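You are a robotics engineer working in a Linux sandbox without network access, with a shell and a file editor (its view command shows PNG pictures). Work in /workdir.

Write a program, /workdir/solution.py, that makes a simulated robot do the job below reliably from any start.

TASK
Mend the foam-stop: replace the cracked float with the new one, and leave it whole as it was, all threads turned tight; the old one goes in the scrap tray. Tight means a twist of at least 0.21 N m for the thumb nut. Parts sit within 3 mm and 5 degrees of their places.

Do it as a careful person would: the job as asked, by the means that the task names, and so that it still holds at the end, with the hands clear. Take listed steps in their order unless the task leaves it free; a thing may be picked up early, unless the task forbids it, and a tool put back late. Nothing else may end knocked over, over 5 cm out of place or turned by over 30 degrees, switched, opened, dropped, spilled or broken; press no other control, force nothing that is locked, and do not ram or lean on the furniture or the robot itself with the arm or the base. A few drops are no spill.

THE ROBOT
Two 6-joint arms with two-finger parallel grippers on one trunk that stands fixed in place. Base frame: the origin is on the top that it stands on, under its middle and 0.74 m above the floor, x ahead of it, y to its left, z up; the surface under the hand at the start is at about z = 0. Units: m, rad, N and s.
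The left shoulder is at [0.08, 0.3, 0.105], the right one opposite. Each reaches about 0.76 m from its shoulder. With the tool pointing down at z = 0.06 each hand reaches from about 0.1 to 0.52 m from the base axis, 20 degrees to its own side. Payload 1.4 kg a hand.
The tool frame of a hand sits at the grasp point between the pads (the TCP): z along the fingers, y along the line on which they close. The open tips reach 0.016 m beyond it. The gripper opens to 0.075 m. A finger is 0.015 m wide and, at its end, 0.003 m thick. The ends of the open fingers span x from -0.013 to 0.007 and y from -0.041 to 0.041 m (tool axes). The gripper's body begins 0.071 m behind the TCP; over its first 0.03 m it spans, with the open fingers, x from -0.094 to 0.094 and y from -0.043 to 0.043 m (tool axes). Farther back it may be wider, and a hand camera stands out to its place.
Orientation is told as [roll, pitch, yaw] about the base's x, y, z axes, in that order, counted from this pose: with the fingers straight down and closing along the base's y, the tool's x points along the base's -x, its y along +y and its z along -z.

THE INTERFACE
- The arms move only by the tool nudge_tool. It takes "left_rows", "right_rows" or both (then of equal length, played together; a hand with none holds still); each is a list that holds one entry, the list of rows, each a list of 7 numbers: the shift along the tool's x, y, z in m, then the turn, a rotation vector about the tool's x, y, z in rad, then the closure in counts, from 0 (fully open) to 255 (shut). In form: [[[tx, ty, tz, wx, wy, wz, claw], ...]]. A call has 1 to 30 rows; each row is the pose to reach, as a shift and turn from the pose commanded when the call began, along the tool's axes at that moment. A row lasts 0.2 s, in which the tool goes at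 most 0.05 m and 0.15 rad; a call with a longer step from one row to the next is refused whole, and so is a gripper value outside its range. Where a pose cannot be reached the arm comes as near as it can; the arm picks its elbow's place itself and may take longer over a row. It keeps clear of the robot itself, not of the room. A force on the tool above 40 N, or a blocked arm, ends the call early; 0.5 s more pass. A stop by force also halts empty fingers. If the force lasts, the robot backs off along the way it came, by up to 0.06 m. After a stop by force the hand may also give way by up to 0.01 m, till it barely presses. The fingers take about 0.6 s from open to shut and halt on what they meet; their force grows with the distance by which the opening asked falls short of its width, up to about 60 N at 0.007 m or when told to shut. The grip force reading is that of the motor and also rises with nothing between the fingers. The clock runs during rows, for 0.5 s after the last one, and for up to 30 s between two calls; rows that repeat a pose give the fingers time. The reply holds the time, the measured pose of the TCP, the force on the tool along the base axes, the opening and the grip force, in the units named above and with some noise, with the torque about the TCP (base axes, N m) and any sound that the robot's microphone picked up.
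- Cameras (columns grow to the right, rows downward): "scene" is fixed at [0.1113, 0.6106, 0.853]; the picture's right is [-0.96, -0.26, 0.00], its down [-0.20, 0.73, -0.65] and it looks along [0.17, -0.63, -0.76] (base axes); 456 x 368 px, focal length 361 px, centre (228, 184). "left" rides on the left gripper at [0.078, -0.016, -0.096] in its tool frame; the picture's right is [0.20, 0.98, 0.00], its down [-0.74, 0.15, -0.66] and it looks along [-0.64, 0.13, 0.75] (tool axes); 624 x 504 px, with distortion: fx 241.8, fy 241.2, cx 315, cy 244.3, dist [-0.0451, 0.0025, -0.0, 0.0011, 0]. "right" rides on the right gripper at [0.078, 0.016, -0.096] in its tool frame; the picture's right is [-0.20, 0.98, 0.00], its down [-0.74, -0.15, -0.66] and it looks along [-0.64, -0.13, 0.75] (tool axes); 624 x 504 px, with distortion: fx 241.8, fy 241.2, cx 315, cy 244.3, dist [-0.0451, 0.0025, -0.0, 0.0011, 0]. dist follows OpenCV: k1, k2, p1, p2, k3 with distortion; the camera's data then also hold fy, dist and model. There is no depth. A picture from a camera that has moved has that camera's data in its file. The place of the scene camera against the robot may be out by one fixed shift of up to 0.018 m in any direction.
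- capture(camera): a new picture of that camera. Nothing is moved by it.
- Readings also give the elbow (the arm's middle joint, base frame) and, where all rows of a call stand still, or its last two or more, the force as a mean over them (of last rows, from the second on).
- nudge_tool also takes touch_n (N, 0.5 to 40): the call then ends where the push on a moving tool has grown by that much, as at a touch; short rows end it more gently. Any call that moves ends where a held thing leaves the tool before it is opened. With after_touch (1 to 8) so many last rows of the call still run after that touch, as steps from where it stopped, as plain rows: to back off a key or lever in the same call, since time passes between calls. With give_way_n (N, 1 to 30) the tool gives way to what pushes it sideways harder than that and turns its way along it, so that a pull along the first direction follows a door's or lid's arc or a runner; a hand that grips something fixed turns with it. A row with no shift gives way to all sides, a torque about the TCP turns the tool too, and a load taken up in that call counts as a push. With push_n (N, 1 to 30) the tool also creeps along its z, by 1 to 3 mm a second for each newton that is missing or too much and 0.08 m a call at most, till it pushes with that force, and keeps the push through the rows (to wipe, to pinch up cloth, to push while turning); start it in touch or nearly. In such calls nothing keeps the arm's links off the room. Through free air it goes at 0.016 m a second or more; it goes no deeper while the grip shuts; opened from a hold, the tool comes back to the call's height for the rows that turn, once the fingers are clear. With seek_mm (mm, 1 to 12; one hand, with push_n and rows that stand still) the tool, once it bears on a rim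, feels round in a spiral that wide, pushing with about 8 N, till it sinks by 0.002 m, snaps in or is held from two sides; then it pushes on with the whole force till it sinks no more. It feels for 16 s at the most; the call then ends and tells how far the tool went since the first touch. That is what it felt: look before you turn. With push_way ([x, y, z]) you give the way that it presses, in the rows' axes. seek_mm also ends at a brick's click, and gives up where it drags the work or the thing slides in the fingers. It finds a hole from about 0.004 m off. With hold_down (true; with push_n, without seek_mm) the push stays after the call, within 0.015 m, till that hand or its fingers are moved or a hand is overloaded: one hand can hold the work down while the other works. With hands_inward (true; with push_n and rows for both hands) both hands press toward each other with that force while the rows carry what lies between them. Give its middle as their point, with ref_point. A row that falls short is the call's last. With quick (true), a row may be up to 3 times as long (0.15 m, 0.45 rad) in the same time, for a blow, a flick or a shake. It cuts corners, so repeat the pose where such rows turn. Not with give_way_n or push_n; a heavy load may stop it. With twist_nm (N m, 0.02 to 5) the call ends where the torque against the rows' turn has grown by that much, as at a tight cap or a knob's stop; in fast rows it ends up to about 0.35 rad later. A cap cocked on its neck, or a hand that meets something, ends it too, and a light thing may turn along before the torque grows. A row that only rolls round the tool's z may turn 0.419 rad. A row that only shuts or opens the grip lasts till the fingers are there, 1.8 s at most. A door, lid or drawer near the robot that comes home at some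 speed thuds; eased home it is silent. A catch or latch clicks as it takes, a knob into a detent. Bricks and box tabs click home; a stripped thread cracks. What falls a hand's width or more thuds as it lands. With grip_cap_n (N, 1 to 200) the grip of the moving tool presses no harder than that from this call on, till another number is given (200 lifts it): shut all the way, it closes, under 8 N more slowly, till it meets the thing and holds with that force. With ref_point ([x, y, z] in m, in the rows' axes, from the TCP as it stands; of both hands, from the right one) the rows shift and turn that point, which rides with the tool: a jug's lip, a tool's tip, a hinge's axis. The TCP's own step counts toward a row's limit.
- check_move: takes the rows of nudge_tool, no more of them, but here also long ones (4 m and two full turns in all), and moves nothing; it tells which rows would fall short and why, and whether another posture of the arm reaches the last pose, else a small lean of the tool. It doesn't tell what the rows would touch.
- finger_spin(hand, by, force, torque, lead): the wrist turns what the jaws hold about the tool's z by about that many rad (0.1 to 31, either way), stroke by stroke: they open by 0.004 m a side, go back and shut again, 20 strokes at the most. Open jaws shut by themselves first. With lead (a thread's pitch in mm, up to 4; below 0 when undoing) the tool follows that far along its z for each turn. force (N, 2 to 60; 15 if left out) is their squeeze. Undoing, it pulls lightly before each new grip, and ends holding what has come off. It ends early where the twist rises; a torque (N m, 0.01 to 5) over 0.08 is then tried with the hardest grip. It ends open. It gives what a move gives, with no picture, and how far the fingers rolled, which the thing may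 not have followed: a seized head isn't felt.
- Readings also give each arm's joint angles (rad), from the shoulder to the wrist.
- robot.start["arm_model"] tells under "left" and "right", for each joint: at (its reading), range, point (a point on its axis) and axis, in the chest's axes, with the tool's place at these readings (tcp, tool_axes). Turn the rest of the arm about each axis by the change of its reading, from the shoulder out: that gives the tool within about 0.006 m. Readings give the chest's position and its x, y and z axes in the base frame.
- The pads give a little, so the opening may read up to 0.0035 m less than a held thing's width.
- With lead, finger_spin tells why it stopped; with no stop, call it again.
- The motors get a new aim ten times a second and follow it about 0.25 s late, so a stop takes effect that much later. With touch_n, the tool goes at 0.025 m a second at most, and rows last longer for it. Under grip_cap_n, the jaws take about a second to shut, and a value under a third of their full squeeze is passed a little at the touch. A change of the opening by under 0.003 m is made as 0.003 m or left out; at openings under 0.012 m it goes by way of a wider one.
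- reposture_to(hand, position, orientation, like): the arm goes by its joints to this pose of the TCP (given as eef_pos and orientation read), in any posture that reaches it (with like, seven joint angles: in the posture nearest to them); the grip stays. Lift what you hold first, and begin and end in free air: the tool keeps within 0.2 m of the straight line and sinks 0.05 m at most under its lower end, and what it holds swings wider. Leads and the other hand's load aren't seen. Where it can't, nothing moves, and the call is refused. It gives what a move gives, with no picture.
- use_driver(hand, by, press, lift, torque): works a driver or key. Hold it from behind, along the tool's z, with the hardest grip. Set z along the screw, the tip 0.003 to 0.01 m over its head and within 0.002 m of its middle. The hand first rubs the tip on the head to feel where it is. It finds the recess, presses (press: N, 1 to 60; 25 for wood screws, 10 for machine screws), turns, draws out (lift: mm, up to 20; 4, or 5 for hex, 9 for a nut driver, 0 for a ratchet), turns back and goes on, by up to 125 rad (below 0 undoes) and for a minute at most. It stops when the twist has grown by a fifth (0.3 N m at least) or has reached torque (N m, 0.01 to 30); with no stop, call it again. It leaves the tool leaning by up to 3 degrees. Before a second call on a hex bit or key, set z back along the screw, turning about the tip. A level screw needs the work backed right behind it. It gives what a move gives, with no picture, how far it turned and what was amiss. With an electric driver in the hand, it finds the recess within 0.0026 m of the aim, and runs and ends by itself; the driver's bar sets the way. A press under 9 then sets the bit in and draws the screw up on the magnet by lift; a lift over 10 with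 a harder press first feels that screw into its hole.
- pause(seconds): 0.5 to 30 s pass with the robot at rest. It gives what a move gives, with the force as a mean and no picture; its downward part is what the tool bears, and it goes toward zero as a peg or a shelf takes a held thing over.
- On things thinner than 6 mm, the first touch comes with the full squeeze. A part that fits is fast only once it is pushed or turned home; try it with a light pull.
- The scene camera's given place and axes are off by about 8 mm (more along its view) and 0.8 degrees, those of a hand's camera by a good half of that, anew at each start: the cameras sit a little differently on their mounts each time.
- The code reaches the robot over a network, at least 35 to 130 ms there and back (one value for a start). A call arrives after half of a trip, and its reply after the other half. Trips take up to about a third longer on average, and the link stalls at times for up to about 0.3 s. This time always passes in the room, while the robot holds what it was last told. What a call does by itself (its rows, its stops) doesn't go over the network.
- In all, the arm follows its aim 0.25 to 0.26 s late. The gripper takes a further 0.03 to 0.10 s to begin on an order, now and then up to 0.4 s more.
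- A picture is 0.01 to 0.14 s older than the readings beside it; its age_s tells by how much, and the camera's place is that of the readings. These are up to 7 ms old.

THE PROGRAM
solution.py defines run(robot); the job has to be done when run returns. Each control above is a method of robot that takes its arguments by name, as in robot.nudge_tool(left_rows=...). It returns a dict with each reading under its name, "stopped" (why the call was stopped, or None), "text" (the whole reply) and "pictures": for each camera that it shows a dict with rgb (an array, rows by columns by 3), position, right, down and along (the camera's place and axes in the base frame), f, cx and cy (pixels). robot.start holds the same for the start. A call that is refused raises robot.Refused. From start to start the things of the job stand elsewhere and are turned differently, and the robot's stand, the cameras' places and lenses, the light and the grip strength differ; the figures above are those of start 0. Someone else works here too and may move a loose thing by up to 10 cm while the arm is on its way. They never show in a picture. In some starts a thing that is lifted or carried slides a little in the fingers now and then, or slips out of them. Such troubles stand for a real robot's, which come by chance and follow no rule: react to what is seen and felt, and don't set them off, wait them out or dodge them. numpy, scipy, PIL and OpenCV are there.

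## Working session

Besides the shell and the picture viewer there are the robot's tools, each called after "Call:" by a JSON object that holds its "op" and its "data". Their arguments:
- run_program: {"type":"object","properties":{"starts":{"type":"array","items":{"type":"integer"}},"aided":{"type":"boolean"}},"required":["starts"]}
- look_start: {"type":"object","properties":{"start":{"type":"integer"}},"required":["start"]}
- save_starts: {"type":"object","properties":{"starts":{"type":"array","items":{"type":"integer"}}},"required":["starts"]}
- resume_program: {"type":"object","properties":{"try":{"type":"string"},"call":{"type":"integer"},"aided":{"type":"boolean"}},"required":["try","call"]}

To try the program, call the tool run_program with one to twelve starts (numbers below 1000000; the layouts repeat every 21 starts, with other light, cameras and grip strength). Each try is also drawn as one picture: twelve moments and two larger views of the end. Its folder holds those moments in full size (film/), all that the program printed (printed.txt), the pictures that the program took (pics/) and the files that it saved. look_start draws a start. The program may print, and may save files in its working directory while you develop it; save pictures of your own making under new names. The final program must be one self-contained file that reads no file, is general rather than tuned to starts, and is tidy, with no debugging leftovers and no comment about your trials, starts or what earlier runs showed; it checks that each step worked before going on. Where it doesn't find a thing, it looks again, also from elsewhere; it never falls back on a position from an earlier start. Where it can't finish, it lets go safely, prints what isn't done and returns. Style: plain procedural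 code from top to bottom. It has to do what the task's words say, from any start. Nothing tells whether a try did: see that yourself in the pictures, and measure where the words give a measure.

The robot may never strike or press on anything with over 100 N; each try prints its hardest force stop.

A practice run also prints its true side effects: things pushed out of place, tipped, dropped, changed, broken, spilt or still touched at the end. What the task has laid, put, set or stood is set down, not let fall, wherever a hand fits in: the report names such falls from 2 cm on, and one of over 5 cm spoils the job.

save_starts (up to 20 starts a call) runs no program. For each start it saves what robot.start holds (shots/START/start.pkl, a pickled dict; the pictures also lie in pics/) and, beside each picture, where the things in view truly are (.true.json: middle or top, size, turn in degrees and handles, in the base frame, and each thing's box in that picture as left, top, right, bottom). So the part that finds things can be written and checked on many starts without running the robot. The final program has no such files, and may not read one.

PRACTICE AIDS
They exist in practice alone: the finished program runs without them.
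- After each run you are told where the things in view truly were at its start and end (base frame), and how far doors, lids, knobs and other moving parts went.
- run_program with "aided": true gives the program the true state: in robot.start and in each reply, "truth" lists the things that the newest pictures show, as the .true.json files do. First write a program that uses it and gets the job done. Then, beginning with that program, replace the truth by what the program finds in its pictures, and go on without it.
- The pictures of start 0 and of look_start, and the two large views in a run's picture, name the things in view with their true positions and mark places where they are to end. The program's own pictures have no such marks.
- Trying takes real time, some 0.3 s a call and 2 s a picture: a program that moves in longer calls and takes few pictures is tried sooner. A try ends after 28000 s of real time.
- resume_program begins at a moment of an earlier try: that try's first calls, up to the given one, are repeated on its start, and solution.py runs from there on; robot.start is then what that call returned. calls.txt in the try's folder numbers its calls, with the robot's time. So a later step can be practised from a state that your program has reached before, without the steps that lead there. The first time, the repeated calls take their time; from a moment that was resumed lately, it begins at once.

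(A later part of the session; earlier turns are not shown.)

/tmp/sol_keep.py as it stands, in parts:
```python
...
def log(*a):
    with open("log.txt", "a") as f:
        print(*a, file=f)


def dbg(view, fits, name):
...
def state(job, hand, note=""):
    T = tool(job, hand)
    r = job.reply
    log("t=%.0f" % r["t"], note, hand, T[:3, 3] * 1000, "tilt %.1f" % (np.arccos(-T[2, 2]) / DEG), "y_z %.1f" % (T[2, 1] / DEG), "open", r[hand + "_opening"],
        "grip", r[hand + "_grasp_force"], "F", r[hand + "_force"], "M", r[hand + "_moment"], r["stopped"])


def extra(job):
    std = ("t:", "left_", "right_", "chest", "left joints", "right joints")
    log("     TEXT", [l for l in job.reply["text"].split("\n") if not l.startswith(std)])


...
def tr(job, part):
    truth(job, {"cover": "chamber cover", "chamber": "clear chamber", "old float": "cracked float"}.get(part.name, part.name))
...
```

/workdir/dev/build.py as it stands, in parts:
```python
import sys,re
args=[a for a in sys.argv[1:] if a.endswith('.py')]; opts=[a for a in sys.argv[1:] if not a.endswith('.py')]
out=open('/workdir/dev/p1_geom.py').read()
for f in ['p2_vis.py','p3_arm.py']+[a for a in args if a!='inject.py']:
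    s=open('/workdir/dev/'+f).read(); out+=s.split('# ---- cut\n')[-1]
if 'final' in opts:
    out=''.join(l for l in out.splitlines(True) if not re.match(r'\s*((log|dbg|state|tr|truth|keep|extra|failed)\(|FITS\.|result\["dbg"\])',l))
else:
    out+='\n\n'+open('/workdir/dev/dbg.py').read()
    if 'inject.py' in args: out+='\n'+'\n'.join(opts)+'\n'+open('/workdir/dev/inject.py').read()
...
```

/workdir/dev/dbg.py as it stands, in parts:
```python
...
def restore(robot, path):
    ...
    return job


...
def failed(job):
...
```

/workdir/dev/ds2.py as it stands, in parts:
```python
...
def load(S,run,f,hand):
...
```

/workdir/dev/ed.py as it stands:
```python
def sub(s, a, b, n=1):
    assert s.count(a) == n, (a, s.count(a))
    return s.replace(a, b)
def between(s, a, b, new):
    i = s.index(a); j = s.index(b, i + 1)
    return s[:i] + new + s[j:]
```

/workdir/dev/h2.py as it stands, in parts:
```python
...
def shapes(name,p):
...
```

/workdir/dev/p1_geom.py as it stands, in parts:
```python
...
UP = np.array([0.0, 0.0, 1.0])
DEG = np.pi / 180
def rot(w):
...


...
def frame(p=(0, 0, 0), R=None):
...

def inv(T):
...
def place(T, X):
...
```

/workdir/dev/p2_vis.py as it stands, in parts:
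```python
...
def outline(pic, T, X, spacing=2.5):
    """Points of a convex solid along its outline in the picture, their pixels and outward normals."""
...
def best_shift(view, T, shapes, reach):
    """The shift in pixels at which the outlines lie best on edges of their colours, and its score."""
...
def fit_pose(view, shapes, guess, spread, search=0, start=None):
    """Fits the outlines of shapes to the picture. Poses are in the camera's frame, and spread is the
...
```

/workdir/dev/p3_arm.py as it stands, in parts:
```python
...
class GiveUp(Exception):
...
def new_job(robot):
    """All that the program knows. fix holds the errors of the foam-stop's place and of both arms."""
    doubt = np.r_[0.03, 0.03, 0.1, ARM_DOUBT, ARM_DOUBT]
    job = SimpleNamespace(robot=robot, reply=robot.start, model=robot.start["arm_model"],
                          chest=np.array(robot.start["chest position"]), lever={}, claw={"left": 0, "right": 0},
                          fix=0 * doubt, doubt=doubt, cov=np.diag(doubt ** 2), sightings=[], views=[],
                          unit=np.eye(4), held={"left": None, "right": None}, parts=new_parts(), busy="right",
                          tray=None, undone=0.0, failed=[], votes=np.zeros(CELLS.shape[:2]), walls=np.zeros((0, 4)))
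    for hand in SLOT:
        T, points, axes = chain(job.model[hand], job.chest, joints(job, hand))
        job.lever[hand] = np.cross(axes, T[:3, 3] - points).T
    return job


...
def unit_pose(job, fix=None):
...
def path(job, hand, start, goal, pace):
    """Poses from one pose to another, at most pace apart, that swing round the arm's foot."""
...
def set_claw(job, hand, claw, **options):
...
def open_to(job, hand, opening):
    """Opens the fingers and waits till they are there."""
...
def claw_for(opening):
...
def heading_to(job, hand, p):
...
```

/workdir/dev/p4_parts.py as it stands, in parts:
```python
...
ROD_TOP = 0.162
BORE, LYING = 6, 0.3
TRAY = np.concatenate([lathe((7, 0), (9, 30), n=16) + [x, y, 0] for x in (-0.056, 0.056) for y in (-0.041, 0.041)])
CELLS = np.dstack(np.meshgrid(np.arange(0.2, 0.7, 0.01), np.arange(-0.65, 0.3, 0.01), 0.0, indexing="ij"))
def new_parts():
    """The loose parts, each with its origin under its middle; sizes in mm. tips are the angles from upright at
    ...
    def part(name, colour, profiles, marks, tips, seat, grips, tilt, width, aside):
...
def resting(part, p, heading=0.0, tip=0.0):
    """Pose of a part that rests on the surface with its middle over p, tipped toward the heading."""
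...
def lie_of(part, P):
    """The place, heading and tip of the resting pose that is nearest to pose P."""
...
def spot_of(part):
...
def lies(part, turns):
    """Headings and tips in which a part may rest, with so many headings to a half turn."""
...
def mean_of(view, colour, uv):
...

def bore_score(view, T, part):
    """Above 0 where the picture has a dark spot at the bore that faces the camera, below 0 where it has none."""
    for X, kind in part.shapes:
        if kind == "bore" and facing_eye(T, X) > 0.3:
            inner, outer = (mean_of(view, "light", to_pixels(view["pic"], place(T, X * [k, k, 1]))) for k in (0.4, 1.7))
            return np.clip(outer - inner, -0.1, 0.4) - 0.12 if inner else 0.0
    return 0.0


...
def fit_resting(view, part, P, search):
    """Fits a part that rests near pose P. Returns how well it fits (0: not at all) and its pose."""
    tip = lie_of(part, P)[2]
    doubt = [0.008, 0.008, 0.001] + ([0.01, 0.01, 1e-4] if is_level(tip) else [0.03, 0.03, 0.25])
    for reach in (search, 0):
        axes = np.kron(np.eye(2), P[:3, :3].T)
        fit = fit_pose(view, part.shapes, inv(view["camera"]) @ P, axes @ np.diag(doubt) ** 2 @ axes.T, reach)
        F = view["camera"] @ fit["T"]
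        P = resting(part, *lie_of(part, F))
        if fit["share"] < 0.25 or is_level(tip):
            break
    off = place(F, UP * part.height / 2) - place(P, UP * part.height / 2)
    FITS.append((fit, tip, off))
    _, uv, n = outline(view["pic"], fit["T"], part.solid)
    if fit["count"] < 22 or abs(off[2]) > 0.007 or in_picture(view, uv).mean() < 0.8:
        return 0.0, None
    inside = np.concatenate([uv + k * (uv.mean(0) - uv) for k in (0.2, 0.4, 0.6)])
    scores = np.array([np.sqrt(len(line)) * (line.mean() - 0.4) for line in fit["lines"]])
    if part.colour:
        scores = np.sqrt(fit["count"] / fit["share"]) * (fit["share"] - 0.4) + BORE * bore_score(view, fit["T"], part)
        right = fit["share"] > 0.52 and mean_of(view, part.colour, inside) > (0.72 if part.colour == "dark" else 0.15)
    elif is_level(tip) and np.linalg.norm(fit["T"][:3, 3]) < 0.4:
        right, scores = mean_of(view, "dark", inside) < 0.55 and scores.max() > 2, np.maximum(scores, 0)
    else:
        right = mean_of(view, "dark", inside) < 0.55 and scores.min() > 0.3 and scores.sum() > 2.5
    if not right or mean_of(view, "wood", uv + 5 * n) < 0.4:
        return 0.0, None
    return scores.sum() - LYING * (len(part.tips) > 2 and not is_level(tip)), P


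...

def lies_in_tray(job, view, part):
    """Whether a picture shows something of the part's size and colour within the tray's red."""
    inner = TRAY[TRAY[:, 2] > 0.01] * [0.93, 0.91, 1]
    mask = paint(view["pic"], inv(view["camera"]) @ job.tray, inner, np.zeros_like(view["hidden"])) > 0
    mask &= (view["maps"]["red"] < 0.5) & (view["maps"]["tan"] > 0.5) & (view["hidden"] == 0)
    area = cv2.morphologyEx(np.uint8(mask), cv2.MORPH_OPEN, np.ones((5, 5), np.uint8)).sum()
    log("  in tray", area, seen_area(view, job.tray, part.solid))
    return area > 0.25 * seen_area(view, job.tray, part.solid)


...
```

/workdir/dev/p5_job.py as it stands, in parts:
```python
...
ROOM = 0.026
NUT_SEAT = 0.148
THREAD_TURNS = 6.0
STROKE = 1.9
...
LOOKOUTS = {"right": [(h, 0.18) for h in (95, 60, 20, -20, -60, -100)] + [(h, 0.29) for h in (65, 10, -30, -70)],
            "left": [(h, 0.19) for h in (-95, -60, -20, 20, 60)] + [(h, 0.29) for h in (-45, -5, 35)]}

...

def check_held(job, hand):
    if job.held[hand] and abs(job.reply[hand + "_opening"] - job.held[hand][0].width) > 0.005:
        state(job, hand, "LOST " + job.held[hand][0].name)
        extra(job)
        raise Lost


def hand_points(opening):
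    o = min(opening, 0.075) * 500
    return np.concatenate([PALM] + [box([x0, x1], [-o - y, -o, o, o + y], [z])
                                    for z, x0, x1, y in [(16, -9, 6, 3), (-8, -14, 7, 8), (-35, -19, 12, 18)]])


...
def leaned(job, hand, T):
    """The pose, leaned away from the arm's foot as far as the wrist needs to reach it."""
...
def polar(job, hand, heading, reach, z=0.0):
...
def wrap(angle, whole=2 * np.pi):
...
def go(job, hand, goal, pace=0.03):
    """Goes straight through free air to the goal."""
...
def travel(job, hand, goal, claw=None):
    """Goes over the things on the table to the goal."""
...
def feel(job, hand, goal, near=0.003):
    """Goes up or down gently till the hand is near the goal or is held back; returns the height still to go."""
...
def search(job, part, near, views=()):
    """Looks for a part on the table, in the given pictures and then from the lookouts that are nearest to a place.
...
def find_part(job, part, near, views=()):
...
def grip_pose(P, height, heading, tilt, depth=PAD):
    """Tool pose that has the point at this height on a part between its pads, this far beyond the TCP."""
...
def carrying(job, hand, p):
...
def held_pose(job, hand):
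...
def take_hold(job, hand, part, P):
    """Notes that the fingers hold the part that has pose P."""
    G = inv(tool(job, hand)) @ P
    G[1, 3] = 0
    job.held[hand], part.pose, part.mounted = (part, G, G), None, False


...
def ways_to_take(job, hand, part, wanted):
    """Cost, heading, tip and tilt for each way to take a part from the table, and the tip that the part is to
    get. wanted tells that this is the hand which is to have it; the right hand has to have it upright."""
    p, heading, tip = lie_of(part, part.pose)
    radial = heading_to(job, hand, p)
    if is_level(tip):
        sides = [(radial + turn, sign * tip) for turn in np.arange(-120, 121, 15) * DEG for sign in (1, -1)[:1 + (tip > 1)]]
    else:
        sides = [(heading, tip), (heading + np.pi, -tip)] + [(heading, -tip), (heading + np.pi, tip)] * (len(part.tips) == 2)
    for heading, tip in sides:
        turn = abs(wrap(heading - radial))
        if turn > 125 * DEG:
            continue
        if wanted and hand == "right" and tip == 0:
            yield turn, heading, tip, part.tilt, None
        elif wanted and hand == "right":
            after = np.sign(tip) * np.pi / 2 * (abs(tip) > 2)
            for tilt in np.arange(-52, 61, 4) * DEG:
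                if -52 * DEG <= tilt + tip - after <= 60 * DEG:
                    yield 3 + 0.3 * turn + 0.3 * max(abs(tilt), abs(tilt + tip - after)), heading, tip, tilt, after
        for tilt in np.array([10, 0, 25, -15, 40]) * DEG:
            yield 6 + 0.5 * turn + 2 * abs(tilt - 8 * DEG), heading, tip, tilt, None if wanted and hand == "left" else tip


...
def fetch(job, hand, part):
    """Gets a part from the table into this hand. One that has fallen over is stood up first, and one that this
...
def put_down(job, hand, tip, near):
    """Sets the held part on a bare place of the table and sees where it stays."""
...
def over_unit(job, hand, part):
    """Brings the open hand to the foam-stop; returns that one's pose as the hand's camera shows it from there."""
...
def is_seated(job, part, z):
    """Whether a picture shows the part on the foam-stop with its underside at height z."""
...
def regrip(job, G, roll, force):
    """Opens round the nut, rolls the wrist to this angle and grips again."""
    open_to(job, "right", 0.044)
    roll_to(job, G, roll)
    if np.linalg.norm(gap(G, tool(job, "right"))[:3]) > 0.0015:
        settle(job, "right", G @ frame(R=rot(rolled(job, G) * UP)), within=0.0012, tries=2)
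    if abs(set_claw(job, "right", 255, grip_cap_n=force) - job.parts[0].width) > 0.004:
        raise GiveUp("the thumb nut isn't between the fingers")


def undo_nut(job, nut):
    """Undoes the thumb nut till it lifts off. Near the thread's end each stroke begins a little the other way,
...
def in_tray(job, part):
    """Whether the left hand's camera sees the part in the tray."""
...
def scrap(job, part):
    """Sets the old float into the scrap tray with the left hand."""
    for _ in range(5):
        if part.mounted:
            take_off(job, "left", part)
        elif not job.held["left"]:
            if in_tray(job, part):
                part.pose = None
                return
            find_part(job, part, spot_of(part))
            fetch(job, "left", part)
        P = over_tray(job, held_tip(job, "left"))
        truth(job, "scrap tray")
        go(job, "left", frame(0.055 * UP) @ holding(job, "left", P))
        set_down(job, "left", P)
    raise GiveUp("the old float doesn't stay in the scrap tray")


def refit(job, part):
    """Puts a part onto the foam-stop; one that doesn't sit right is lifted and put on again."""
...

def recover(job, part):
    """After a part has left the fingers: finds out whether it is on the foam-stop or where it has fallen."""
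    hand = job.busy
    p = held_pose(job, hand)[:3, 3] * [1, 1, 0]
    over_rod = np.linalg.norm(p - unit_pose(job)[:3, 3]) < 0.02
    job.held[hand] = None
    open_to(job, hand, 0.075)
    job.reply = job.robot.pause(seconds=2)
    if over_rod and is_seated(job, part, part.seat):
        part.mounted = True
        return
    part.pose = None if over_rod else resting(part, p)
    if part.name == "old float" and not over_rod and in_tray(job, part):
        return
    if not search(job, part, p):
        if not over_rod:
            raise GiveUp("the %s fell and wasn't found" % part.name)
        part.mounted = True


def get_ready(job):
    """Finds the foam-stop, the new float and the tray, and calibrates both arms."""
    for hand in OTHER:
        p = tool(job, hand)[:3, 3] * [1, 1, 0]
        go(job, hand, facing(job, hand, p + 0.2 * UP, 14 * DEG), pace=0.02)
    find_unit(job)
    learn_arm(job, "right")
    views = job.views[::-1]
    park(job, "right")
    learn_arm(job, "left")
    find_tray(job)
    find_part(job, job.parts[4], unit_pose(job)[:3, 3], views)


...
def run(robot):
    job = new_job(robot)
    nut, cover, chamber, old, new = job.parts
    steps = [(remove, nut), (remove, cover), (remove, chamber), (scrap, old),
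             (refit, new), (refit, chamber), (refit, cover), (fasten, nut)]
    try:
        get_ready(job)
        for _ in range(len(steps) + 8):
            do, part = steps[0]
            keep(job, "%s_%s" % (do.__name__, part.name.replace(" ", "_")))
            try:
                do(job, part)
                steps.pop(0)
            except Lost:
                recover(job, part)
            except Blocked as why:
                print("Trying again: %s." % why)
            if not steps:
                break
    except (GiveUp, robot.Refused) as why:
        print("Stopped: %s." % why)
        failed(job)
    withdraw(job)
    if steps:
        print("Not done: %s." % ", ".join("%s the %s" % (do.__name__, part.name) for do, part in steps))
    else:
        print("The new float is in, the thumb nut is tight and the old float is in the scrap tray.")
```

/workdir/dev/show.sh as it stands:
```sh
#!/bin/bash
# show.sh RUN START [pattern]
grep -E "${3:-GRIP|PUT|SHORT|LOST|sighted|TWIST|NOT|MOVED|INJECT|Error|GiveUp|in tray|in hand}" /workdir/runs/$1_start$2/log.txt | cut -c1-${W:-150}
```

```bash
cd /workdir/dev; python3 - <<'E'
from PIL import Image
a=Image.open('../runs/024_start12/pics/301_scene.png').resize((912,736),Image.BICUBIC); a.save('/tmp/a.png')
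import pickle,numpy as np
s=pickle.load(open('../shots/0/start.pkl','rb')) if __import__('os').path.exists('../shots/0/start.pkl') else None
print(np.array(s['arm_model']['right']['range']))
E
grep -n "" ../runs/024_start12/calls.txt | sed -n 205,226p | cut -c1-150
```

```text
[[-2.58309  3.01942]
 [-1.53589  2.05949]
 [ 0.       0.     ]
 [ 0.03491  3.05433]
 [-1.53589  1.53589]
 [ 0.03491  3.10669]
 [-2.05949  2.05949]]
205:205 374.6 s capture
206:206 378.8 s nudge_tool
207:207 378.9 s capture
208:208 382.4 s nudge_tool
209:209 385.9 s nudge_tool
210:210 386.0 s capture
211:211 390.5 s nudge_tool
212:212 394.2 s nudge_tool
213:213 394.3 s capture
214:214 399.0 s nudge_tool
215:215 404.0 s nudge_tool
216:216 404.1 s capture
217:217 409.2 s nudge_tool
218:218 411.9 s nudge_tool
219:219 412.1 s capture
220:220 415.6 s nudge_tool
221:221 417.5 s nudge_tool
222:222 417.6 s capture
223:223 420.7 s nudge_tool
224:224 420.8 s capture
225:225 423.9 s nudge_tool
226:226 424.0 s capture
```

View /tmp/a.png

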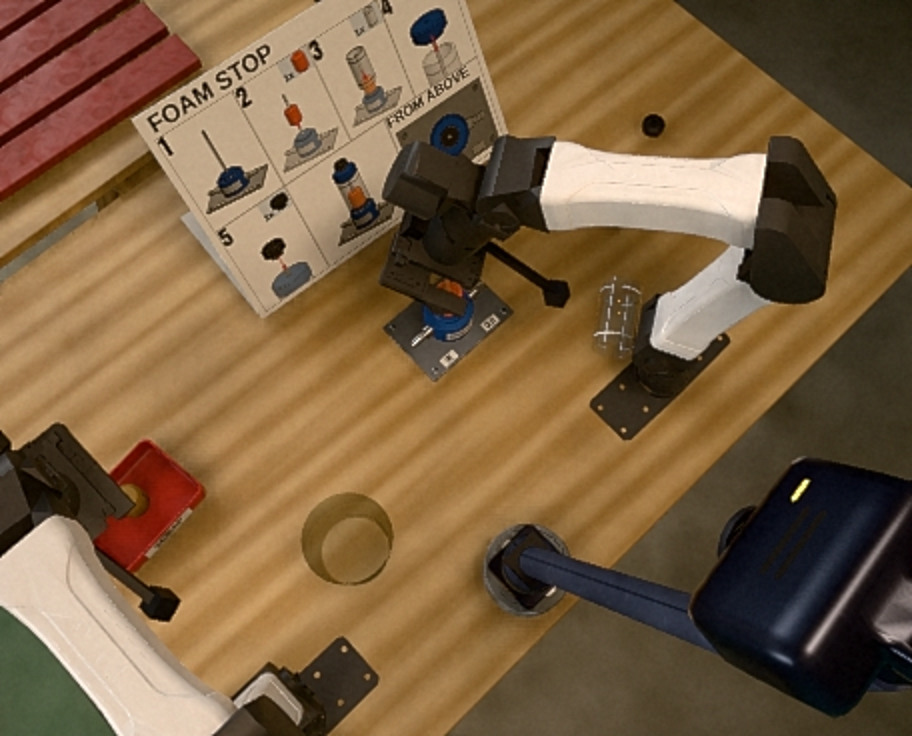

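```bash
cd /workdir/dev; mkdir -p old/v024; cp p*.py old/v024/; python3 - <<'E'
from ed import *
s=open('p5_job.py').read()
s=between(s,'def check_held','def hand_points','''def lose(job, hand, p):
    job.held[hand], job.fell = None, p * [1, 1, 0]
    raise Lost


def check_held(job, hand):
    if job.held[hand] and abs(job.reply[hand + "_opening"] - job.gripped) > 0.005:
        state(job, hand, "LOST " + job.held[hand][0].name)
        extra(job)
        lose(job, hand, held_pose(job, hand)[:3, 3])


''')
s=sub(s,'''    job.held[hand], part.pose, part.mounted = (part, G, G), None, False
''','''    job.held[hand], job.gripped = (part, G, G), job.reply[hand + "_opening"]
    part.pose, part.mounted = None, False
''')
s=sub(s,'''        raise GiveUp("the thumb nut isn't between the fingers")''','''        log("LOST at regrip")
        lose(job, "right", G[:3, 3])''')
s=between(s,'def recover','def get_ready','''def clear_cover(job, nut):
    """Takes the thumb nut off the cover where it has fallen beside the rod; tells whether it lay there."""
    rod = over_unit(job, "right", nut)[:3, 3]
    p = spot_on_cover(job, job.views[-1], nut)
    tr(job, nut)
    if p is None:
        return False
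    radial = heading_to(job, "right", p)
    heading = radial + wrap(np.arctan2(p[1] - rod[1], p[0] - rod[0]) - radial, np.pi)
    P = frame(p, rot(heading * UP))
    G = leaned(job, "right", grip_pose(P, 0.016, heading, 0.0))
    go(job, "right", frame(0.025 * UP) @ G, pace=0.015)
    feel(job, "right", G)
    if set_claw(job, "right", 255, grip_cap_n=25) < 0.012:
        lose(job, "right", p)
    state(job, "right", "GRIP on cover")
    take_hold(job, "right", nut, P)
    put_down(job, "right", 0.0, polar(job, "right", nut.aside, 0.235))
    return True


def recover(job, part):
    """After a part has left the fingers: finds out whether it is on the foam-stop or where it has fallen."""
    away = np.linalg.norm(job.fell - unit_pose(job)[:3, 3])
    open_to(job, job.busy, 0.075)
    job.reply = job.robot.pause(seconds=2)
    part.mounted, part.pose = False, None if away < 0.04 else resting(part, job.fell)
    if away < 0.04 and is_seated(job, part, part.seat):
        part.mounted = True
    elif part.name == "thumb nut" and away < 0.06 and clear_cover(job, part):
        return
    elif part.name == "old float" and in_tray(job, part):
        part.pose = None
    elif not search(job, part, job.fell):
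        if away > 0.04:
            raise GiveUp("the %s fell and wasn't found" % part.name)
        part.mounted = True


''')
s=sub(s,'''            except Lost:
                recover(job, part)
''','''            except Lost:
                if do is not recover:
                    steps.insert(0, (recover, part))
''')
s=sub(s,'for _ in range(len(steps) + 8):','for _ in range(len(steps) + 20):')
s=sub(s,'''            find_part(job, part, spot_of(part))
            fetch(job, "left", part)''','''            find_part(job, part, job.tray[:3, 3] if part.pose is None else spot_of(part))
            fetch(job, "left", part)''')
s=sub(s,'for tilt in np.array([10, 0, 25, -15, 40]) * DEG:','for tilt in np.array([10, 0, 25, -15, 40, -30, 52]) * DEG:')
s=sub(s,'''[(h, 0.29) for h in (-45, -5, 35)]}''','''[(h, 0.29) for h in (-45, -5, 35)] + [(-76, 0.42)]}''')
open('p5_job.py','w').write(s)
s=open('p4_parts.py').read()
s=sub(s,'def lies_in_tray','''def spot_on_cover(job, view, nut):
    """The place on the cover at which a picture shows the thumb nut beside the rod, or None."""
    top = place(unit_pose(job), COVER_TOP * UP)
    guesses = [inv(view["camera"]) @ resting(nut, top + rot(angle * UP) @ [0.017, 0, 0], *lie)
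               for angle in np.arange(0, 360, 30) * DEG for lie in lies(nut, 3)]
    T = max(guesses, key=lambda T: best_shift(view, T, nut.shapes[:-2], 6)[1])
    fit = fit_pose(view, nut.shapes, T, [0.003] * 3 + [0.1] * 3, 6)
    dbg(view, fit, "on cover")
    off = lie_of(nut, view["camera"] @ fit["T"])[0] - top * [1, 1, 0]
    log("  on cover", off * 1000)
    return top + off if fit["share"] > 0.5 and fit["count"] > 50 and np.linalg.norm(off) > 0.007 else None


def lies_in_tray''')
s=sub(s,'BORE, LYING = 6, 0.3\n','COVER_TOP = 0.148\n')
s=sub(s,'+ BORE * bore_score','+ 6 * bore_score'); s=sub(s,'- LYING * (','- 0.3 * (')
open('p4_parts.py','w').write(s)
s=open('p5_job.py').read()
s=sub(s,'NUT_SEAT = 0.148\n',''); s=s.replace('NUT_SEAT','COVER_TOP')
open('p5_job.py','w').write(s)
s=open('p3_arm.py').read()
s=sub(s,'tray=None, undone=0.0, failed=[], votes=np.zeros(CELLS.shape[:2]), walls=np.zeros((0, 4)))','tray=None, gripped=0.0, fell=None, undone=0.0, failed=[],\n                          votes=np.zeros(CELLS.shape[:2]), walls=np.zeros((0, 4)))')
open('p3_arm.py','w').write(s)
E
grep -n "KEPT" ../runs/021_start0/log.txt; grep -n "" ../runs/021_start0/calls.txt | awk '$2>350 && $2<385' | cut -c1-100
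```

```text
28:KEPT remove_thumb_nut t 36.6
66:KEPT remove_cover t 148.8
78:KEPT remove_chamber t 172.2
90:KEPT scrap_old_float t 198.2
100:KEPT refit_new_float t 236.9
121:KEPT refit_chamber t 267.0
142:KEPT refit_cover t 293.3
162:KEPT fasten_thumb_nut t 317.5
219:219 353.2 s nudge_tool
220:220 354.2 s nudge_tool
221:221 356.8 s nudge_tool
222:222 358.5 s nudge_tool
223:223 361.6 s nudge_tool
224:224 362.6 s nudge_tool
225:225 365.2 s nudge_tool
226:226 366.0 s nudge_tool
227:227 367.8 s nudge_tool
228:228 371.2 s nudge_tool
229:229 372.2 s nudge_tool
230:230 374.8 s nudge_tool
231:231 376.4 s nudge_tool
232:232 378.9 s nudge_tool
233:233 379.9 s nudge_tool
234:234 382.6 s nudge_tool
235:235 383.4 s nudge_tool
```

```bash
cd /workdir/dev; awk '$2>315 && $2<322' ../runs/021_start0/calls.txt; head -3 ../runs/021_start0/calls.txt
cat >> dbg.py <<'E'


def revive(robot, path):
    job = new_job(robot) if "arm_model" in robot.start else None
    old = restore(robot, path)
    parts = new_parts()
    for p, q in zip(parts, old.parts):
        p.pose, p.mounted = q.pose, q.mounted
    old.parts = parts
    for k, v in dict(gripped=0.0, fell=None, failed=[], undone=0.0).items():
        if not hasattr(old, k):
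            setattr(old, k, v)
    return old
E
sed -i '/job = new_job(robot) if "arm_model"/d' dbg.py
cat > r1.py <<'E'
# ---- cut


def run(robot):
    job = revive(robot, "/workdir/runs/021_start0/fasten_thumb_nut.pkl")
    nut = job.parts[0]
    rng = np.random.default_rng(3)
    for k in range(16):
        try:
            if nut.mounted:
                job.undone = THREAD_TURNS
                undo_nut(job, nut)
            else:
                fetch(job, "right", nut)
            a, r, z = rng.uniform(0, 6.28), rng.uniform(0.0, 0.018), rng.uniform(0.008, 0.03)
            travel(job, "right", carrying(job, "right", place(unit_pose(job), [r * np.cos(a), r * np.sin(a), ROD_TOP + z])))
            log("INJECT DROP", k, r, z)
            set_claw(job, "right", claw_for(0.045))
            set_claw(job, "right", 255)
            check_held(job, "right")
        except Lost:
            for _ in range(3):
                try:
                    recover(job, nut)
                    break
                except Lost:
                    pass
            log("RESULT", nut.mounted, nut.pose is not None and lie_of(nut, nut.pose))
            tr(job, nut)
E
python3 build.py p4_parts.py p5_job.py r1.py
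```

```text
193 315.7 s nudge_tool
194 317.5 s nudge_tool
195 317.6 s capture
196 318.0 s check_move
1 1.6 s nudge_tool
2 3.2 s nudge_tool
3 5.2 s nudge_tool
```

Call:
{"op": "resume_program", "data": {"try": "021_start0", "call": 195, "aided": true}}

```text
start 0: the program ran to its end; ended at 2523 s after 1104 calls; force stops 0; side effects: none; picture: runs/025_start0/film.png
truly, at the start (base frame, m): new float middle [0.405, -0.279, 0.02], turned 111.0 degrees; clear chamber middle [0.295, -0.152, 0.087], turned -90.0 degrees; chamber cover middle [0.295, -0.152, 0.136], turned -90.0 degrees; thumb nut middle [0.295, -0.152, 0.158], turned -90.0 degrees; cracked float middle [0.295, -0.152, 0.07], turned -90.0 degrees; scrap tray top [0.457, 0.327, 0.004], turned -115.0 degrees; scrap tray middle [0.457, 0.327, 0.015], turned -115.0 degrees; cup of pale blue paint middle [0.155, 0.128, 0.045], turned -78.0 degrees; leaflet middle [0.575, -0.016, 0.133], turned -103.0 degrees
truly, at the end (base frame, m): new float middle [0.294, -0.152, 0.07], turned 155.0 degrees; clear chamber middle [0.296, -0.152, 0.087], turned -90.0 degrees; chamber cover middle [0.296, -0.152, 0.137], turned -90.0 degrees; thumb nut middle [-0.023, 0.376, 0.016], turned -69.0 degrees; cracked float middle [0.458, 0.33, 0.024], turned -23.0 degrees; scrap tray top [0.457, 0.327, 0.004], turned -115.0 degrees; cup of pale blue paint middle [0.155, 0.128, 0.045], turned -78.0 degrees; scrap tray middle [0.457, 0.327, 0.015], turned -115.0 degrees
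```

```bash
cd /workdir/dev; cat ../runs/025_start0/printed.txt | tail; W=130 ./show.sh 025 0 "INJECT|RESULT|on cover|seated thumb nut \[-?[0-9 ]|GRIP|sighted|TRUE|SHORT|Error" | grep -v "^  fit.*seated" | head -230
```

```text
t=319 GRIP right thumb nut cost 0.2 z [ 0.09 -0.13 -0.99] at [ 187.08 -496.47   20.44] after None
  sighted thumb nut [ 186.69 -496.99    0.  ] [0. 0.] 0.17
     TRUE thumb nut [0.192, -0.494, 0.01] yaw -119.0 tilt 0
INJECT DROP 0 0.004262589118729794 0.02562803823454073
     seated thumb nut [ 0.   -0.05 -1.71]
     TRUE thumb nut [0.394, -0.211, 0.01] yaw 98.0 tilt 180
     seated thumb nut [-0.02 -0.02 -2.98]
     TRUE thumb nut [0.394, -0.211, 0.01] yaw 98.0 tilt 180
  fit 7 on cover [(0.41, 26)]
  on cover [  0.14 -14.12   0.  ]
     TRUE thumb nut [0.394, -0.211, 0.01] yaw 98.0 tilt 180
  sighted thumb nut [ 394.02 -211.85    0.  ] [-50.34 180.  ] 0.37
     TRUE thumb nut [0.394, -0.211, 0.01] yaw 98.0 tilt 180
  sighted thumb nut [ 392.33 -213.43    0.  ] [-25.59 180.  ] 0.33
     TRUE thumb nut [0.394, -0.211, 0.01] yaw 98.0 tilt 180
RESULT False (array([ 0.39, -0.21,  0.  ]), np.float64(-0.44661830763388033), np.float64(3.141592653589793))
     TRUE thumb nut [0.394, -0.211, 0.01] yaw 98.0 tilt 180
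t=357 GRIP right thumb nut cost 3.9 z [ 0.38  0.64 -0.67] at [ 387.82 -221.12   19.03] after -1.5707963267948966
  sighted thumb nut [ 389.5  -212.46    0.  ] [-106.04  180.  ] 0.15
     TRUE thumb nut [0.394, -0.211, 0.01] yaw 98.0 tilt 180
  sighted thumb nut [ 195.4  -517.82    0.  ] [-146.52   90.  ] 0.20
     TRUE thumb nut [0.2, -0.516, 0.016] yaw 123.0 tilt 90
t=381 GRIP right thumb nut cost 4.0 z [ 0.54  0.35 -0.77] at [ 187.54 -523.02   23.36] after 0.0
  sighted thumb nut [ 194.18 -514.05    0.  ] [-145.59   90.  ] 0.19
     TRUE thumb nut [0.2, -0.516, 0.016] yaw 123.0 tilt 90
  sighted thumb nut [ 199.08 -515.23    0.  ] [0. 0.] 0.15
     TRUE thumb nut [0.205, -0.513, 0.01] yaw -105.0 tilt 0
t=420 GRIP right thumb nut cost 0.2 z [ 0.08 -0.13 -0.99] at [ 198.65 -514.58   20.44] after None
  sighted thumb nut [ 199.07 -515.06    0.  ] [0. 0.] 0.17
     TRUE thumb nut [0.205, -0.513, 0.01] yaw -105.0 tilt 0
INJECT DROP 1 0.001694315560327185 0.017528792685202424
     seated thumb nut [-0.02 -0.07 -3.39]
     TRUE thumb nut [0.19, -0.22, 0.01] yaw -139.0 tilt 180
     seated thumb nut [-0.08  0.24 13.38]
     TRUE thumb nut [0.19, -0.22, 0.01] yaw -139.0 tilt 180
  fit 20 on cover [(0.19, 13)]
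  on cover [ -7.95 -15.49   0.  ]
     TRUE thumb nut [0.19, -0.22, 0.01] yaw -139.0 tilt 180
  sighted thumb nut [ 190.26 -217.94    0.  ] [-33.38 180.  ] 0.30
     TRUE thumb nut [0.19, -0.22, 0.01] yaw -139.0 tilt 180
  sighted thumb nut [ 189.28 -220.81    0.  ] [ -9.31 180.  ] 0.29
     TRUE thumb nut [0.19, -0.22, 0.01] yaw -139.0 tilt 180
RESULT False (array([ 0.19, -0.22,  0.  ]), np.float64(-0.1625218516168376), np.float64(3.141592653589793))
     TRUE thumb nut [0.19, -0.22, 0.01] yaw -139.0 tilt 180
t=460 GRIP right thumb nut cost 3.9 z [ 0.17  0.72 -0.67] at [ 187.2  -229.48   19.03] after -1.5707963267948966
  sighted thumb nut [ 188.82 -220.77    0.  ] [-33.78 180.  ] 0.29
     TRUE thumb nut [0.19, -0.22, 0.01] yaw -139.0 tilt 180
  sighted thumb nut [ 189.15 -221.1     0.  ] [-67.13 180.  ] 0.29
     TRUE thumb nut [0.19, -0.22, 0.01] yaw -139.0 tilt 180
  sighted thumb nut [ 183.25 -499.97    0.  ] [-146.63   90.  ] 0.19
     TRUE thumb nut [0.188, -0.498, 0.016] yaw 122.0 tilt 90
t=496 GRIP right thumb nut cost 4.0 z [ 0.54  0.35 -0.77] at [ 175.38 -505.15   23.36] after 0.0
  sighted thumb nut [ 181.55 -496.3     0.  ] [-146.77   90.  ] 0.19
     TRUE thumb nut [0.188, -0.498, 0.016] yaw 122.0 tilt 90
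  sighted thumb nut [ 199.93 -516.77    0.  ] [0. 0.] 0.15
     TRUE thumb nut [0.206, -0.514, 0.01] yaw -132.0 tilt 0
t=535 GRIP right thumb nut cost 0.2 z [ 0.08 -0.13 -0.99] at [ 199.5  -516.12   20.44] after None
  sighted thumb nut [ 200.77 -516.31    0.  ] [0. 0.] 0.17
     TRUE thumb nut [0.206, -0.514, 0.01] yaw -132.0 tilt 0
INJECT DROP 2 0.002875300463467414 0.02416069733100272
     seated thumb nut [-0.   -0.05 -2.79]
     TRUE thumb nut [-0.023, 0.376, 0.016] yaw -69.0 tilt 90
     seated thumb nut [-0.02 -0.02 -2.97]
     TRUE thumb nut [-0.023, 0.376, 0.016] yaw -69.0 tilt 90
  fit 37 on cover [(0.25, 17)]
  on cover [-10.28 -14.63   0.  ]
     TRUE thumb nut [-0.023, 0.376, 0.016] yaw -69.0 tilt 90
RESULT True False
     TRUE thumb nut [-0.023, 0.376, 0.016] yaw -69.0 tilt 90
     seated thumb nut [-0.03 -0.01 -2.28]
     TRUE thumb nut [-0.023, 0.376, 0.016] yaw -69.0 tilt 90
     seated thumb nut [-0.02 -0.02 -2.96]
     TRUE thumb nut [-0.023, 0.376, 0.016] yaw -69.0 tilt 90
  fit 64 on cover [(0.22, 15)]
  on cover [-10.29 -14.82   0.  ]
     TRUE thumb nut [-0.023, 0.376, 0.016] yaw -69.0 tilt 90
RESULT True False
     TRUE thumb nut [-0.023, 0.376, 0.016] yaw -69.0 tilt 90
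     seated thumb nut [ 0.03 -0.23 -4.42]
     TRUE thumb nut [-0.023, 0.376, 0.016] yaw -69.0 tilt 90
     seated thumb nut [-0.02 -0.02 -2.82]
     TRUE thumb nut [-0.023, 0.376, 0.016] yaw -69.0 tilt 90
  fit 91 on cover [(0.25, 16)]
  on cover [ -0.72 -14.98   0.  ]
     TRUE thumb nut [-0.023, 0.376, 0.016] yaw -69.0 tilt 90
RESULT True False
     TRUE thumb nut [-0.023, 0.376, 0.016] yaw -69.0 tilt 90
     seated thumb nut [ 0.04 -0.28 -5.87]
     TRUE thumb nut [-0.023, 0.376, 0.016] yaw -69.0 tilt 90
     seated thumb nut [-0.05  0.19 12.93]
     TRUE thumb nut [-0.023, 0.376, 0.016] yaw -69.0 tilt 90
  fit 118 on cover [(0.16, 11)]
  on cover [ -7.83 -15.74   0.  ]
     TRUE thumb nut [-0.023, 0.376, 0.016] yaw -69.0 tilt 90
RESULT True False
     TRUE thumb nut [-0.023, 0.376, 0.016] yaw -69.0 tilt 90
     seated thumb nut [ 0.12 -0.34 -0.22]
     TRUE thumb nut [-0.023, 0.376, 0.016] yaw -69.0 tilt 90
     seated thumb nut [-0.02 -0.02 -3.16]
     TRUE thumb nut [-0.023, 0.376, 0.016] yaw -69.0 tilt 90
  fit 145 on cover [(0.38, 25)]
  on cover [  0.17 -14.5    0.  ]
     TRUE thumb nut [-0.023, 0.376, 0.016] yaw -69.0 tilt 90
RESULT True False
     TRUE thumb nut [-0.023, 0.376, 0.016] yaw -69.0 tilt 90
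     seated thumb nut [ 0.02 -0.18 -3.63]
     TRUE thumb nut [-0.023, 0.376, 0.016] yaw -69.0 tilt 90
     seated thumb nut [-0.02 -0.02 -3.14]
     TRUE thumb nut [-0.023, 0.376, 0.016] yaw -69.0 tilt 90
  fit 172 on cover [(0.26, 18)]
  on cover [-10.38 -14.56   0.  ]
     TRUE thumb nut [-0.023, 0.376, 0.016] yaw -69.0 tilt 90
RESULT True False
     TRUE thumb nut [-0.023, 0.376, 0.016] yaw -69.0 tilt 90
     seated thumb nut [ 0.05 -0.17 -1.53]
     TRUE thumb nut [-0.023, 0.376, 0.016] yaw -69.0 tilt 90
     seated thumb nut [-0.02 -0.02 -2.83]
     TRUE thumb nut [-0.023, 0.376, 0.016] yaw -69.0 tilt 90
  fit 199 on cover [(0.26, 18)]
  on cover [ -9.34 -14.93   0.  ]
     TRUE thumb nut [-0.023, 0.376, 0.016] yaw -69.0 tilt 90
RESULT True False
     TRUE thumb nut [-0.023, 0.376, 0.016] yaw -69.0 tilt 90
     seated thumb nut [ 0.04 -0.15 -1.87]
     TRUE thumb nut [-0.023, 0.376, 0.016] yaw -69.0 tilt 90
     seated thumb nut [-0.02 -0.02 -3.21]
     TRUE thumb nut [-0.023, 0.376, 0.016] yaw -69.0 tilt 90
  fit 226 on cover [(0.2, 15)]
  on cover [-15.99 -11.84   0.  ]
     TRUE thumb nut [-0.023, 0.376, 0.016] yaw -69.0 tilt 90
RESULT True False
     TRUE thumb nut [-0.023, 0.376, 0.016] yaw -69.0 tilt 90
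     seated thumb nut [ 0.02 -0.11 -1.74]
     TRUE thumb nut [-0.023, 0.376, 0.016] yaw -69.0 tilt 90
     seated thumb nut [-0.02 -0.02 -3.37]
     TRUE thumb nut [-0.023, 0.376, 0.016] yaw -69.0 tilt 90
  fit 253 on cover [(0.2, 15)]
  on cover [-16.21 -11.61   0.  ]
     TRUE thumb nut [-0.023, 0.376, 0.016] yaw -69.0 tilt 90
RESULT True False
     TRUE thumb nut [-0.023, 0.376, 0.016] yaw -69.0 tilt 90
     seated thumb nut [-0.02 -0.14 -6.99]
     TRUE thumb nut [-0.023, 0.376, 0.016] yaw -69.0 tilt 90
     seated thumb nut [-0.02 -0.02 -3.01]
     TRUE thumb nut [-0.023, 0.376, 0.016] yaw -69.0 tilt 90
  fit 280 on cover [(0.05, 4)]
  on cover [-13.24  -8.95   0.  ]
     TRUE thumb nut [-0.023, 0.376, 0.016] yaw -69.0 tilt 90
RESULT True False
     TRUE thumb nut [-0.023, 0.376, 0.016] yaw -69.0 tilt 90
     seated thumb nut [-0.02 -0.04 -2.81]
     TRUE thumb nut [-0.023, 0.376, 0.016] yaw -69.0 tilt 90
     seated thumb nut [-0.02 -0.02 -2.83]
     TRUE thumb nut [-0.023, 0.376, 0.016] yaw -69.0 tilt 90
  fit 307 on cover [(0.18, 12)]
  on cover [ -8.44 -14.99   0.  ]
     TRUE thumb nut [-0.023, 0.376, 0.016] yaw -69.0 tilt 90
RESULT True False
     TRUE thumb nut [-0.023, 0.376, 0.016] yaw -69.0 tilt 90
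     seated thumb nut [ 0.01 -0.14 -3.59]
     TRUE thumb nut [-0.023, 0.376, 0.016] yaw -69.0 tilt 90
     seated thumb nut [-0.02 -0.02 -3.2 ]
     TRUE thumb nut [-0.023, 0.376, 0.016] yaw -69.0 tilt 90
  fit 334 on cover [(0.18, 13)]
  on cover [-15.84 -11.81   0.  ]
     TRUE thumb nut [-0.023, 0.376, 0.016] yaw -69.0 tilt 90
RESULT True False
     TRUE thumb nut [-0.023, 0.376, 0.016] yaw -69.0 tilt 90
     seated thumb nut [-0.04 -0.1  -6.6 ]
     TRUE thumb nut [-0.023, 0.376, 0.016] yaw -69.0 tilt 90
     seated thumb nut [-0.01  0.06  3.61]
     TRUE thumb nut [-0.023, 0.376, 0.016] yaw -69.0 tilt 90
  fit 361 on cover [(0.27, 18)]
  on cover [ -0.94 -15.52   0.  ]
     TRUE thumb nut [-0.023, 0.376, 0.016] yaw -69.0 tilt 90
RESULT True False
     TRUE thumb nut [-0.023, 0.376, 0.016] yaw -69.0 tilt 90
     seated thumb nut [ 0.01 -0.12 -2.75]
     TRUE thumb nut [-0.023, 0.376, 0.016] yaw -69.0 tilt 90
     seated thumb nut [-0.02 -0.02 -2.83]
     TRUE thumb nut [-0.023, 0.376, 0.016] yaw -69.0 tilt 90
  fit 388 on cover [(0.26, 18)]
  on cover [-10.26 -14.87   0.  ]
     TRUE thumb nut [-0.023, 0.376, 0.016] yaw -69.0 tilt 90
RESULT True False
     TRUE thumb nut [-0.023, 0.376, 0.016] yaw -69.0 tilt 90
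```

```bash
cd /workdir/dev; python3 - <<'E'
from ed import *
s=open('p5_job.py').read()
s=sub(s,'''        if away > 0.04:
            raise GiveUp("the %s fell and wasn't found" % part.name)
        part.mounted = True
''','''        if away > 0.04 or job.unseen is part:
            raise GiveUp("the %s fell and wasn't found" % part.name)
        part.mounted, job.unseen = True, part
''')
s=sub(s,'''    """After a part has left the fingers: finds out whether it is on the foam-stop or where it has fallen."""''','''    """After a part has left the fingers: finds out whether it is on the foam-stop or where it has fallen.
    One that fell over the rod and is nowhere on the table is felt for on the foam-stop, once."""''')
open('p5_job.py','w').write(s)
s=open('p3_arm.py').read()
s=sub(s,'fell=None, ','fell=None, unseen=None, ')
open('p3_arm.py','w').write(s)
s=open('dbg.py').read()
s=sub(s,'fell=None, ','fell=None, unseen=None, ')
open('dbg.py','w').write(s)
E
tail -3 ../runs/024_start13/calls.txt; tail -3 ../runs/024_start12/calls.txt
cat > r1.py <<'E'
# ---- cut


def run(robot):
    job = revive(robot, "/workdir/runs/024_start13/failed.pkl")
    nut = job.parts[0]
    job.fell = unit_pose(job)[:3, 3]
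    recover(job, nut)
    log("RESULT", nut.mounted, nut.pose is not None and lie_of(nut, nut.pose))
    tr(job, nut)
E
python3 build.py p4_parts.py p5_job.py r1.py
```

```text
289 428.6 s nudge_tool
290 435.3 s nudge_tool
291 436.7 s nudge_tool
260 486.8 s capture
261 487.6 s nudge_tool
262 492.6 s nudge_tool
```

Call:
{"op": "resume_program", "data": {"try": "024_start13", "call": 291, "aided": true}}

```text
start 13: the program ran to its end; ended at 563 s after 60 calls; force stops 0; side effects: none; picture: runs/026_start13/film.png
truly, at the start (base frame, m): new float middle [0.19, -0.186, 0.02], turned 128.0 degrees; clear chamber middle [0.295, -0.152, 0.087], turned -90.0 degrees; chamber cover middle [0.295, -0.152, 0.136], turned -90.0 degrees; thumb nut middle [0.295, -0.152, 0.158], turned -90.0 degrees; cracked float middle [0.295, -0.152, 0.07], turned -90.0 degrees; scrap tray top [0.353, 0.297, 0.004], turned -88.0 degrees; leaflet middle [0.491, -0.242, 0.133], turned -101.0 degrees; scrap tray middle [0.353, 0.297, 0.015], turned -88.0 degrees; cup of pale blue paint middle [0.155, 0.128, 0.045], turned -78.0 degrees
truly, at the end (base frame, m): new float middle [0.295, -0.152, 0.07], turned 149.0 degrees; clear chamber middle [0.295, -0.152, 0.087], turned -85.0 degrees; chamber cover middle [0.294, -0.152, 0.137], turned -170.0 degrees; thumb nut middle [0.288, -0.134, 0.163], turned 155.0 degrees; cracked float middle [0.359, 0.296, 0.024], turned -28.0 degrees; scrap tray top [0.353, 0.297, 0.004], turned -88.0 degrees; leaflet middle [0.491, -0.242, 0.133], turned -101.0 degrees; scrap tray middle [0.353, 0.297, 0.015], turned -88.0 degrees; cup of pale blue paint middle [0.155, 0.128, 0.045], turned -78.0 degrees
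```

```bash
cd /workdir/dev; head -20 ../runs/026_start13/log.txt; tail -3 ../runs/026_start13/log.txt; ls ../runs/026_start13/*cover*
```

```text
  fit 1 unit [(0.79, 247)]
  fit 2 seated thumb nut [(0.15, 8)]
     seated thumb nut [-0.04  0.14  1.1 ]
     TRUE thumb nut [0.288, -0.134, 0.163] yaw 155.0 tilt 90
  fit 3 unit [(0.77, 215)]
  fit 4 seated thumb nut [(0.04, 2)]
     seated thumb nut [-0.04  0.03 -1.31]
     TRUE thumb nut [0.288, -0.134, 0.163] yaw 155.0 tilt 90
  fit 5 unit [(0.8, 235)]
  fit 6 on cover [(0.38, 24)]
  on cover [-10.02  16.14   0.  ]
     TRUE thumb nut [0.288, -0.134, 0.163] yaw 155.0 tilt 90
  fit 7 thumb nut [(0.88, 15)]
  fit 8 thumb nut [(0.67, 16)]
  fit 9 thumb nut [(0.7, 14)]
  fit 10 thumb nut [(0.74, 17)]
  fit 11 thumb nut [(0.78, 18)]
  fit 12 thumb nut [(0.79, 15)]
  fit 13 thumb nut [(0.59, 19)]
  fit 14 thumb nut [(0.36, 12)]
  fit 26 thumb nut [(0.13, 7)]
RESULT True False
     TRUE thumb nut [0.288, -0.134, 0.163] yaw 155.0 tilt 90
../runs/026_start13/d006_on_cover.jpg
```

View /workdir/runs/026_start13/d006_on_cover.jpg

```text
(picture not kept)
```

```bash
cd /workdir/dev; python3 - <<'E'
from ed import *
s=open('p4_parts.py').read()
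s=sub(s,'''    log("  on cover", off * 1000)
    return top + off if fit["share"] > 0.5 and fit["count"] > 50 and np.linalg.norm(off) > 0.007 else None
''','''    inside = within(outline(view["pic"], fit["T"], nut.solid)[1])
    log("  on cover", off * 1000, mean_of(view, "dark", inside), mean_of(view, "blue", inside))
    there = mean_of(view, "dark", inside) > 0.7 and mean_of(view, "blue", inside) < 0.5
    return top + off if there and np.linalg.norm(off) > 0.007 else None
''')
s=sub(s,'''    inside = np.concatenate([uv + k * (uv.mean(0) - uv) for k in (0.2, 0.4, 0.6)])
''','''    inside = within(uv)
''')
s=sub(s,'def bore_score','''def within(uv):
    """Pixels that lie inside an outline."""
    return np.concatenate([uv + k * (uv.mean(0) - uv) for k in (0.2, 0.4, 0.6)])


def bore_score''')
open('p4_parts.py','w').write(s)
E
sed -i 's/^    recover(job, nut)$/    log("CLEARED", clear_cover(job, nut))\n    fasten(job, nut)/' r1.py; python3 build.py p4_parts.py p5_job.py r1.py; cat r1.py
```

```text
# ---- cut


def run(robot):
    job = revive(robot, "/workdir/runs/024_start13/failed.pkl")
    nut = job.parts[0]
    job.fell = unit_pose(job)[:3, 3]
    log("CLEARED", clear_cover(job, nut))
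    fasten(job, nut)
    log("RESULT", nut.mounted, nut.pose is not None and lie_of(nut, nut.pose))
    tr(job, nut)
```

Call:
{"op": "resume_program", "data": {"try": "024_start13", "call": 291, "aided": true}}

```text
start 13: the program ran to its end; ended at 643 s after 157 calls; force stops 0; side effects: none; picture: runs/027_start13/film.png
truly, at the start (base frame, m): new float middle [0.19, -0.186, 0.02], turned 128.0 degrees; clear chamber middle [0.295, -0.152, 0.087], turned -90.0 degrees; chamber cover middle [0.295, -0.152, 0.136], turned -90.0 degrees; thumb nut middle [0.295, -0.152, 0.158], turned -90.0 degrees; cracked float middle [0.295, -0.152, 0.07], turned -90.0 degrees; scrap tray top [0.353, 0.297, 0.004], turned -88.0 degrees; leaflet middle [0.491, -0.242, 0.133], turned -101.0 degrees; scrap tray middle [0.353, 0.297, 0.015], turned -88.0 degrees; cup of pale blue paint middle [0.155, 0.128, 0.045], turned -78.0 degrees
truly, at the end (base frame, m): new float middle [0.295, -0.152, 0.07], turned 149.0 degrees; clear chamber middle [0.295, -0.152, 0.087], turned -85.0 degrees; chamber cover middle [0.295, -0.152, 0.136], turned -169.0 degrees; thumb nut middle [0.295, -0.152, 0.158], turned -58.0 degrees; cracked float middle [0.359, 0.296, 0.024], turned -28.0 degrees; scrap tray top [0.353, 0.297, 0.004], turned -88.0 degrees; scrap tray middle [0.353, 0.297, 0.015], turned -88.0 degrees; leaflet middle [0.491, -0.242, 0.133], turned -101.0 degrees; cup of pale blue paint middle [0.155, 0.128, 0.045], turned -78.0 degrees
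```

```bash
cd /workdir/dev; W=150 ./show.sh 027 13 "CLEARED|RESULT|on cover|GRIP|PUT|sighted|TRUE|SHORT|LOST|TWIST|in hand"; grep -h "on cover \[" ../runs/027_start13/log.txt
cat > r1.py <<'E'
# ---- cut


def run(robot):
    job = revive(robot, "/workdir/runs/024_start12/failed.pkl")
    part = job.parts[2]
    job.fell = unit_pose(job)[:3, 3]
    part.mounted = False
    log("FOUND", search(job, part, np.array([0.14, -0.3, 0])))
    refit(job, part)
    log("RESULT", part.mounted)
    tr(job, part)
E
python3 build.py p4_parts.py p5_job.py r1.py
```

```text
  fit 2 on cover [(0.49, 34)]
  on cover [-10.05  13.23   0.  ] 0.883814 0.41747814
     TRUE thumb nut [0.288, -0.134, 0.164] yaw 155.0 tilt 89
t=451 GRIP on cover right [ 286.95 -138.32  166.78] tilt 0.1 y_z 0.1 open 0.0196 grip 20.6 F [0.4, -0.2, -0.8] M [-0.01, 0.01, 0.01] None
t=451 PUT thumb nut [ 188.09 -497.09    0.  ] z [ 0.  0. -1.]
t=461 PUT thumb nut [ 151.48 -538.06    0.  ] z [ 0.  0. -1.]
t=464 PUT thumb nut [ 240.41 -480.31    0.  ] z [ 0.  0. -1.]
t=466 PUT thumb nut [ 220.77 -547.41    0.  ] z [ 0.  0. -1.]
  sighted thumb nut [ 212.67 -535.97    0.  ] [-143.06   90.  ] 0.19
     TRUE thumb nut [0.216, -0.536, 0.015] yaw 126.0 tilt 90
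CLEARED True
t=474 GRIP right thumb nut cost 4.0 z [ 0.51  0.39 -0.77] at [ 205.13 -541.64   23.36] after 0.0
  sighted thumb nut [ 213.91 -533.32    0.  ] [-143.44   90.  ] 0.20
     TRUE thumb nut [0.216, -0.536, 0.015] yaw 126.0 tilt 90
t=488 PUT thumb nut [ 198.98 -513.86    0.  ] z [ 0.41 -0.64 -0.65]
t=499 SHORT of [ 195.47 -509.45   57.51] right [ 192.74 -503.18   45.6 ] tilt 47.5 y_z 0.1 open 0.0496 grip 0.0 F [-0.4, 1.1, -0.8] M [-0.03, 0.01, 0.
  sighted thumb nut [ 201.39 -518.79    0.  ] [0. 0.] 0.15
     TRUE thumb nut [0.204, -0.519, 0.01] yaw -102.0 tilt 0
t=499 GRIP right thumb nut cost 0.2 z [ 0.08 -0.13 -0.99] at [ 200.97 -518.13   20.44] after None
  sighted thumb nut [ 202.12 -518.29    0.  ] [0. 0.] 0.18
     TRUE thumb nut [0.204, -0.519, 0.01] yaw -102.0 tilt 0
     in hand [-0.01 -0.12 -1.09 -0.    0.12 -0.  ] 0.7 32
     TRUE thumb nut [0.295, -0.153, 0.198] yaw -13.0 tilt 1
TWIST 0.4296866519599592 turns 6.1310847392364956
     TRUE thumb nut [0.295, -0.152, 0.158] yaw -58.0 tilt 0
RESULT True False
     TRUE thumb nut [0.295, -0.152, 0.158] yaw -58.0 tilt 0
  fit 2 on cover [(0.49, 34)]
  on cover [-10.05  13.23   0.  ] 0.883814 0.41747814
```

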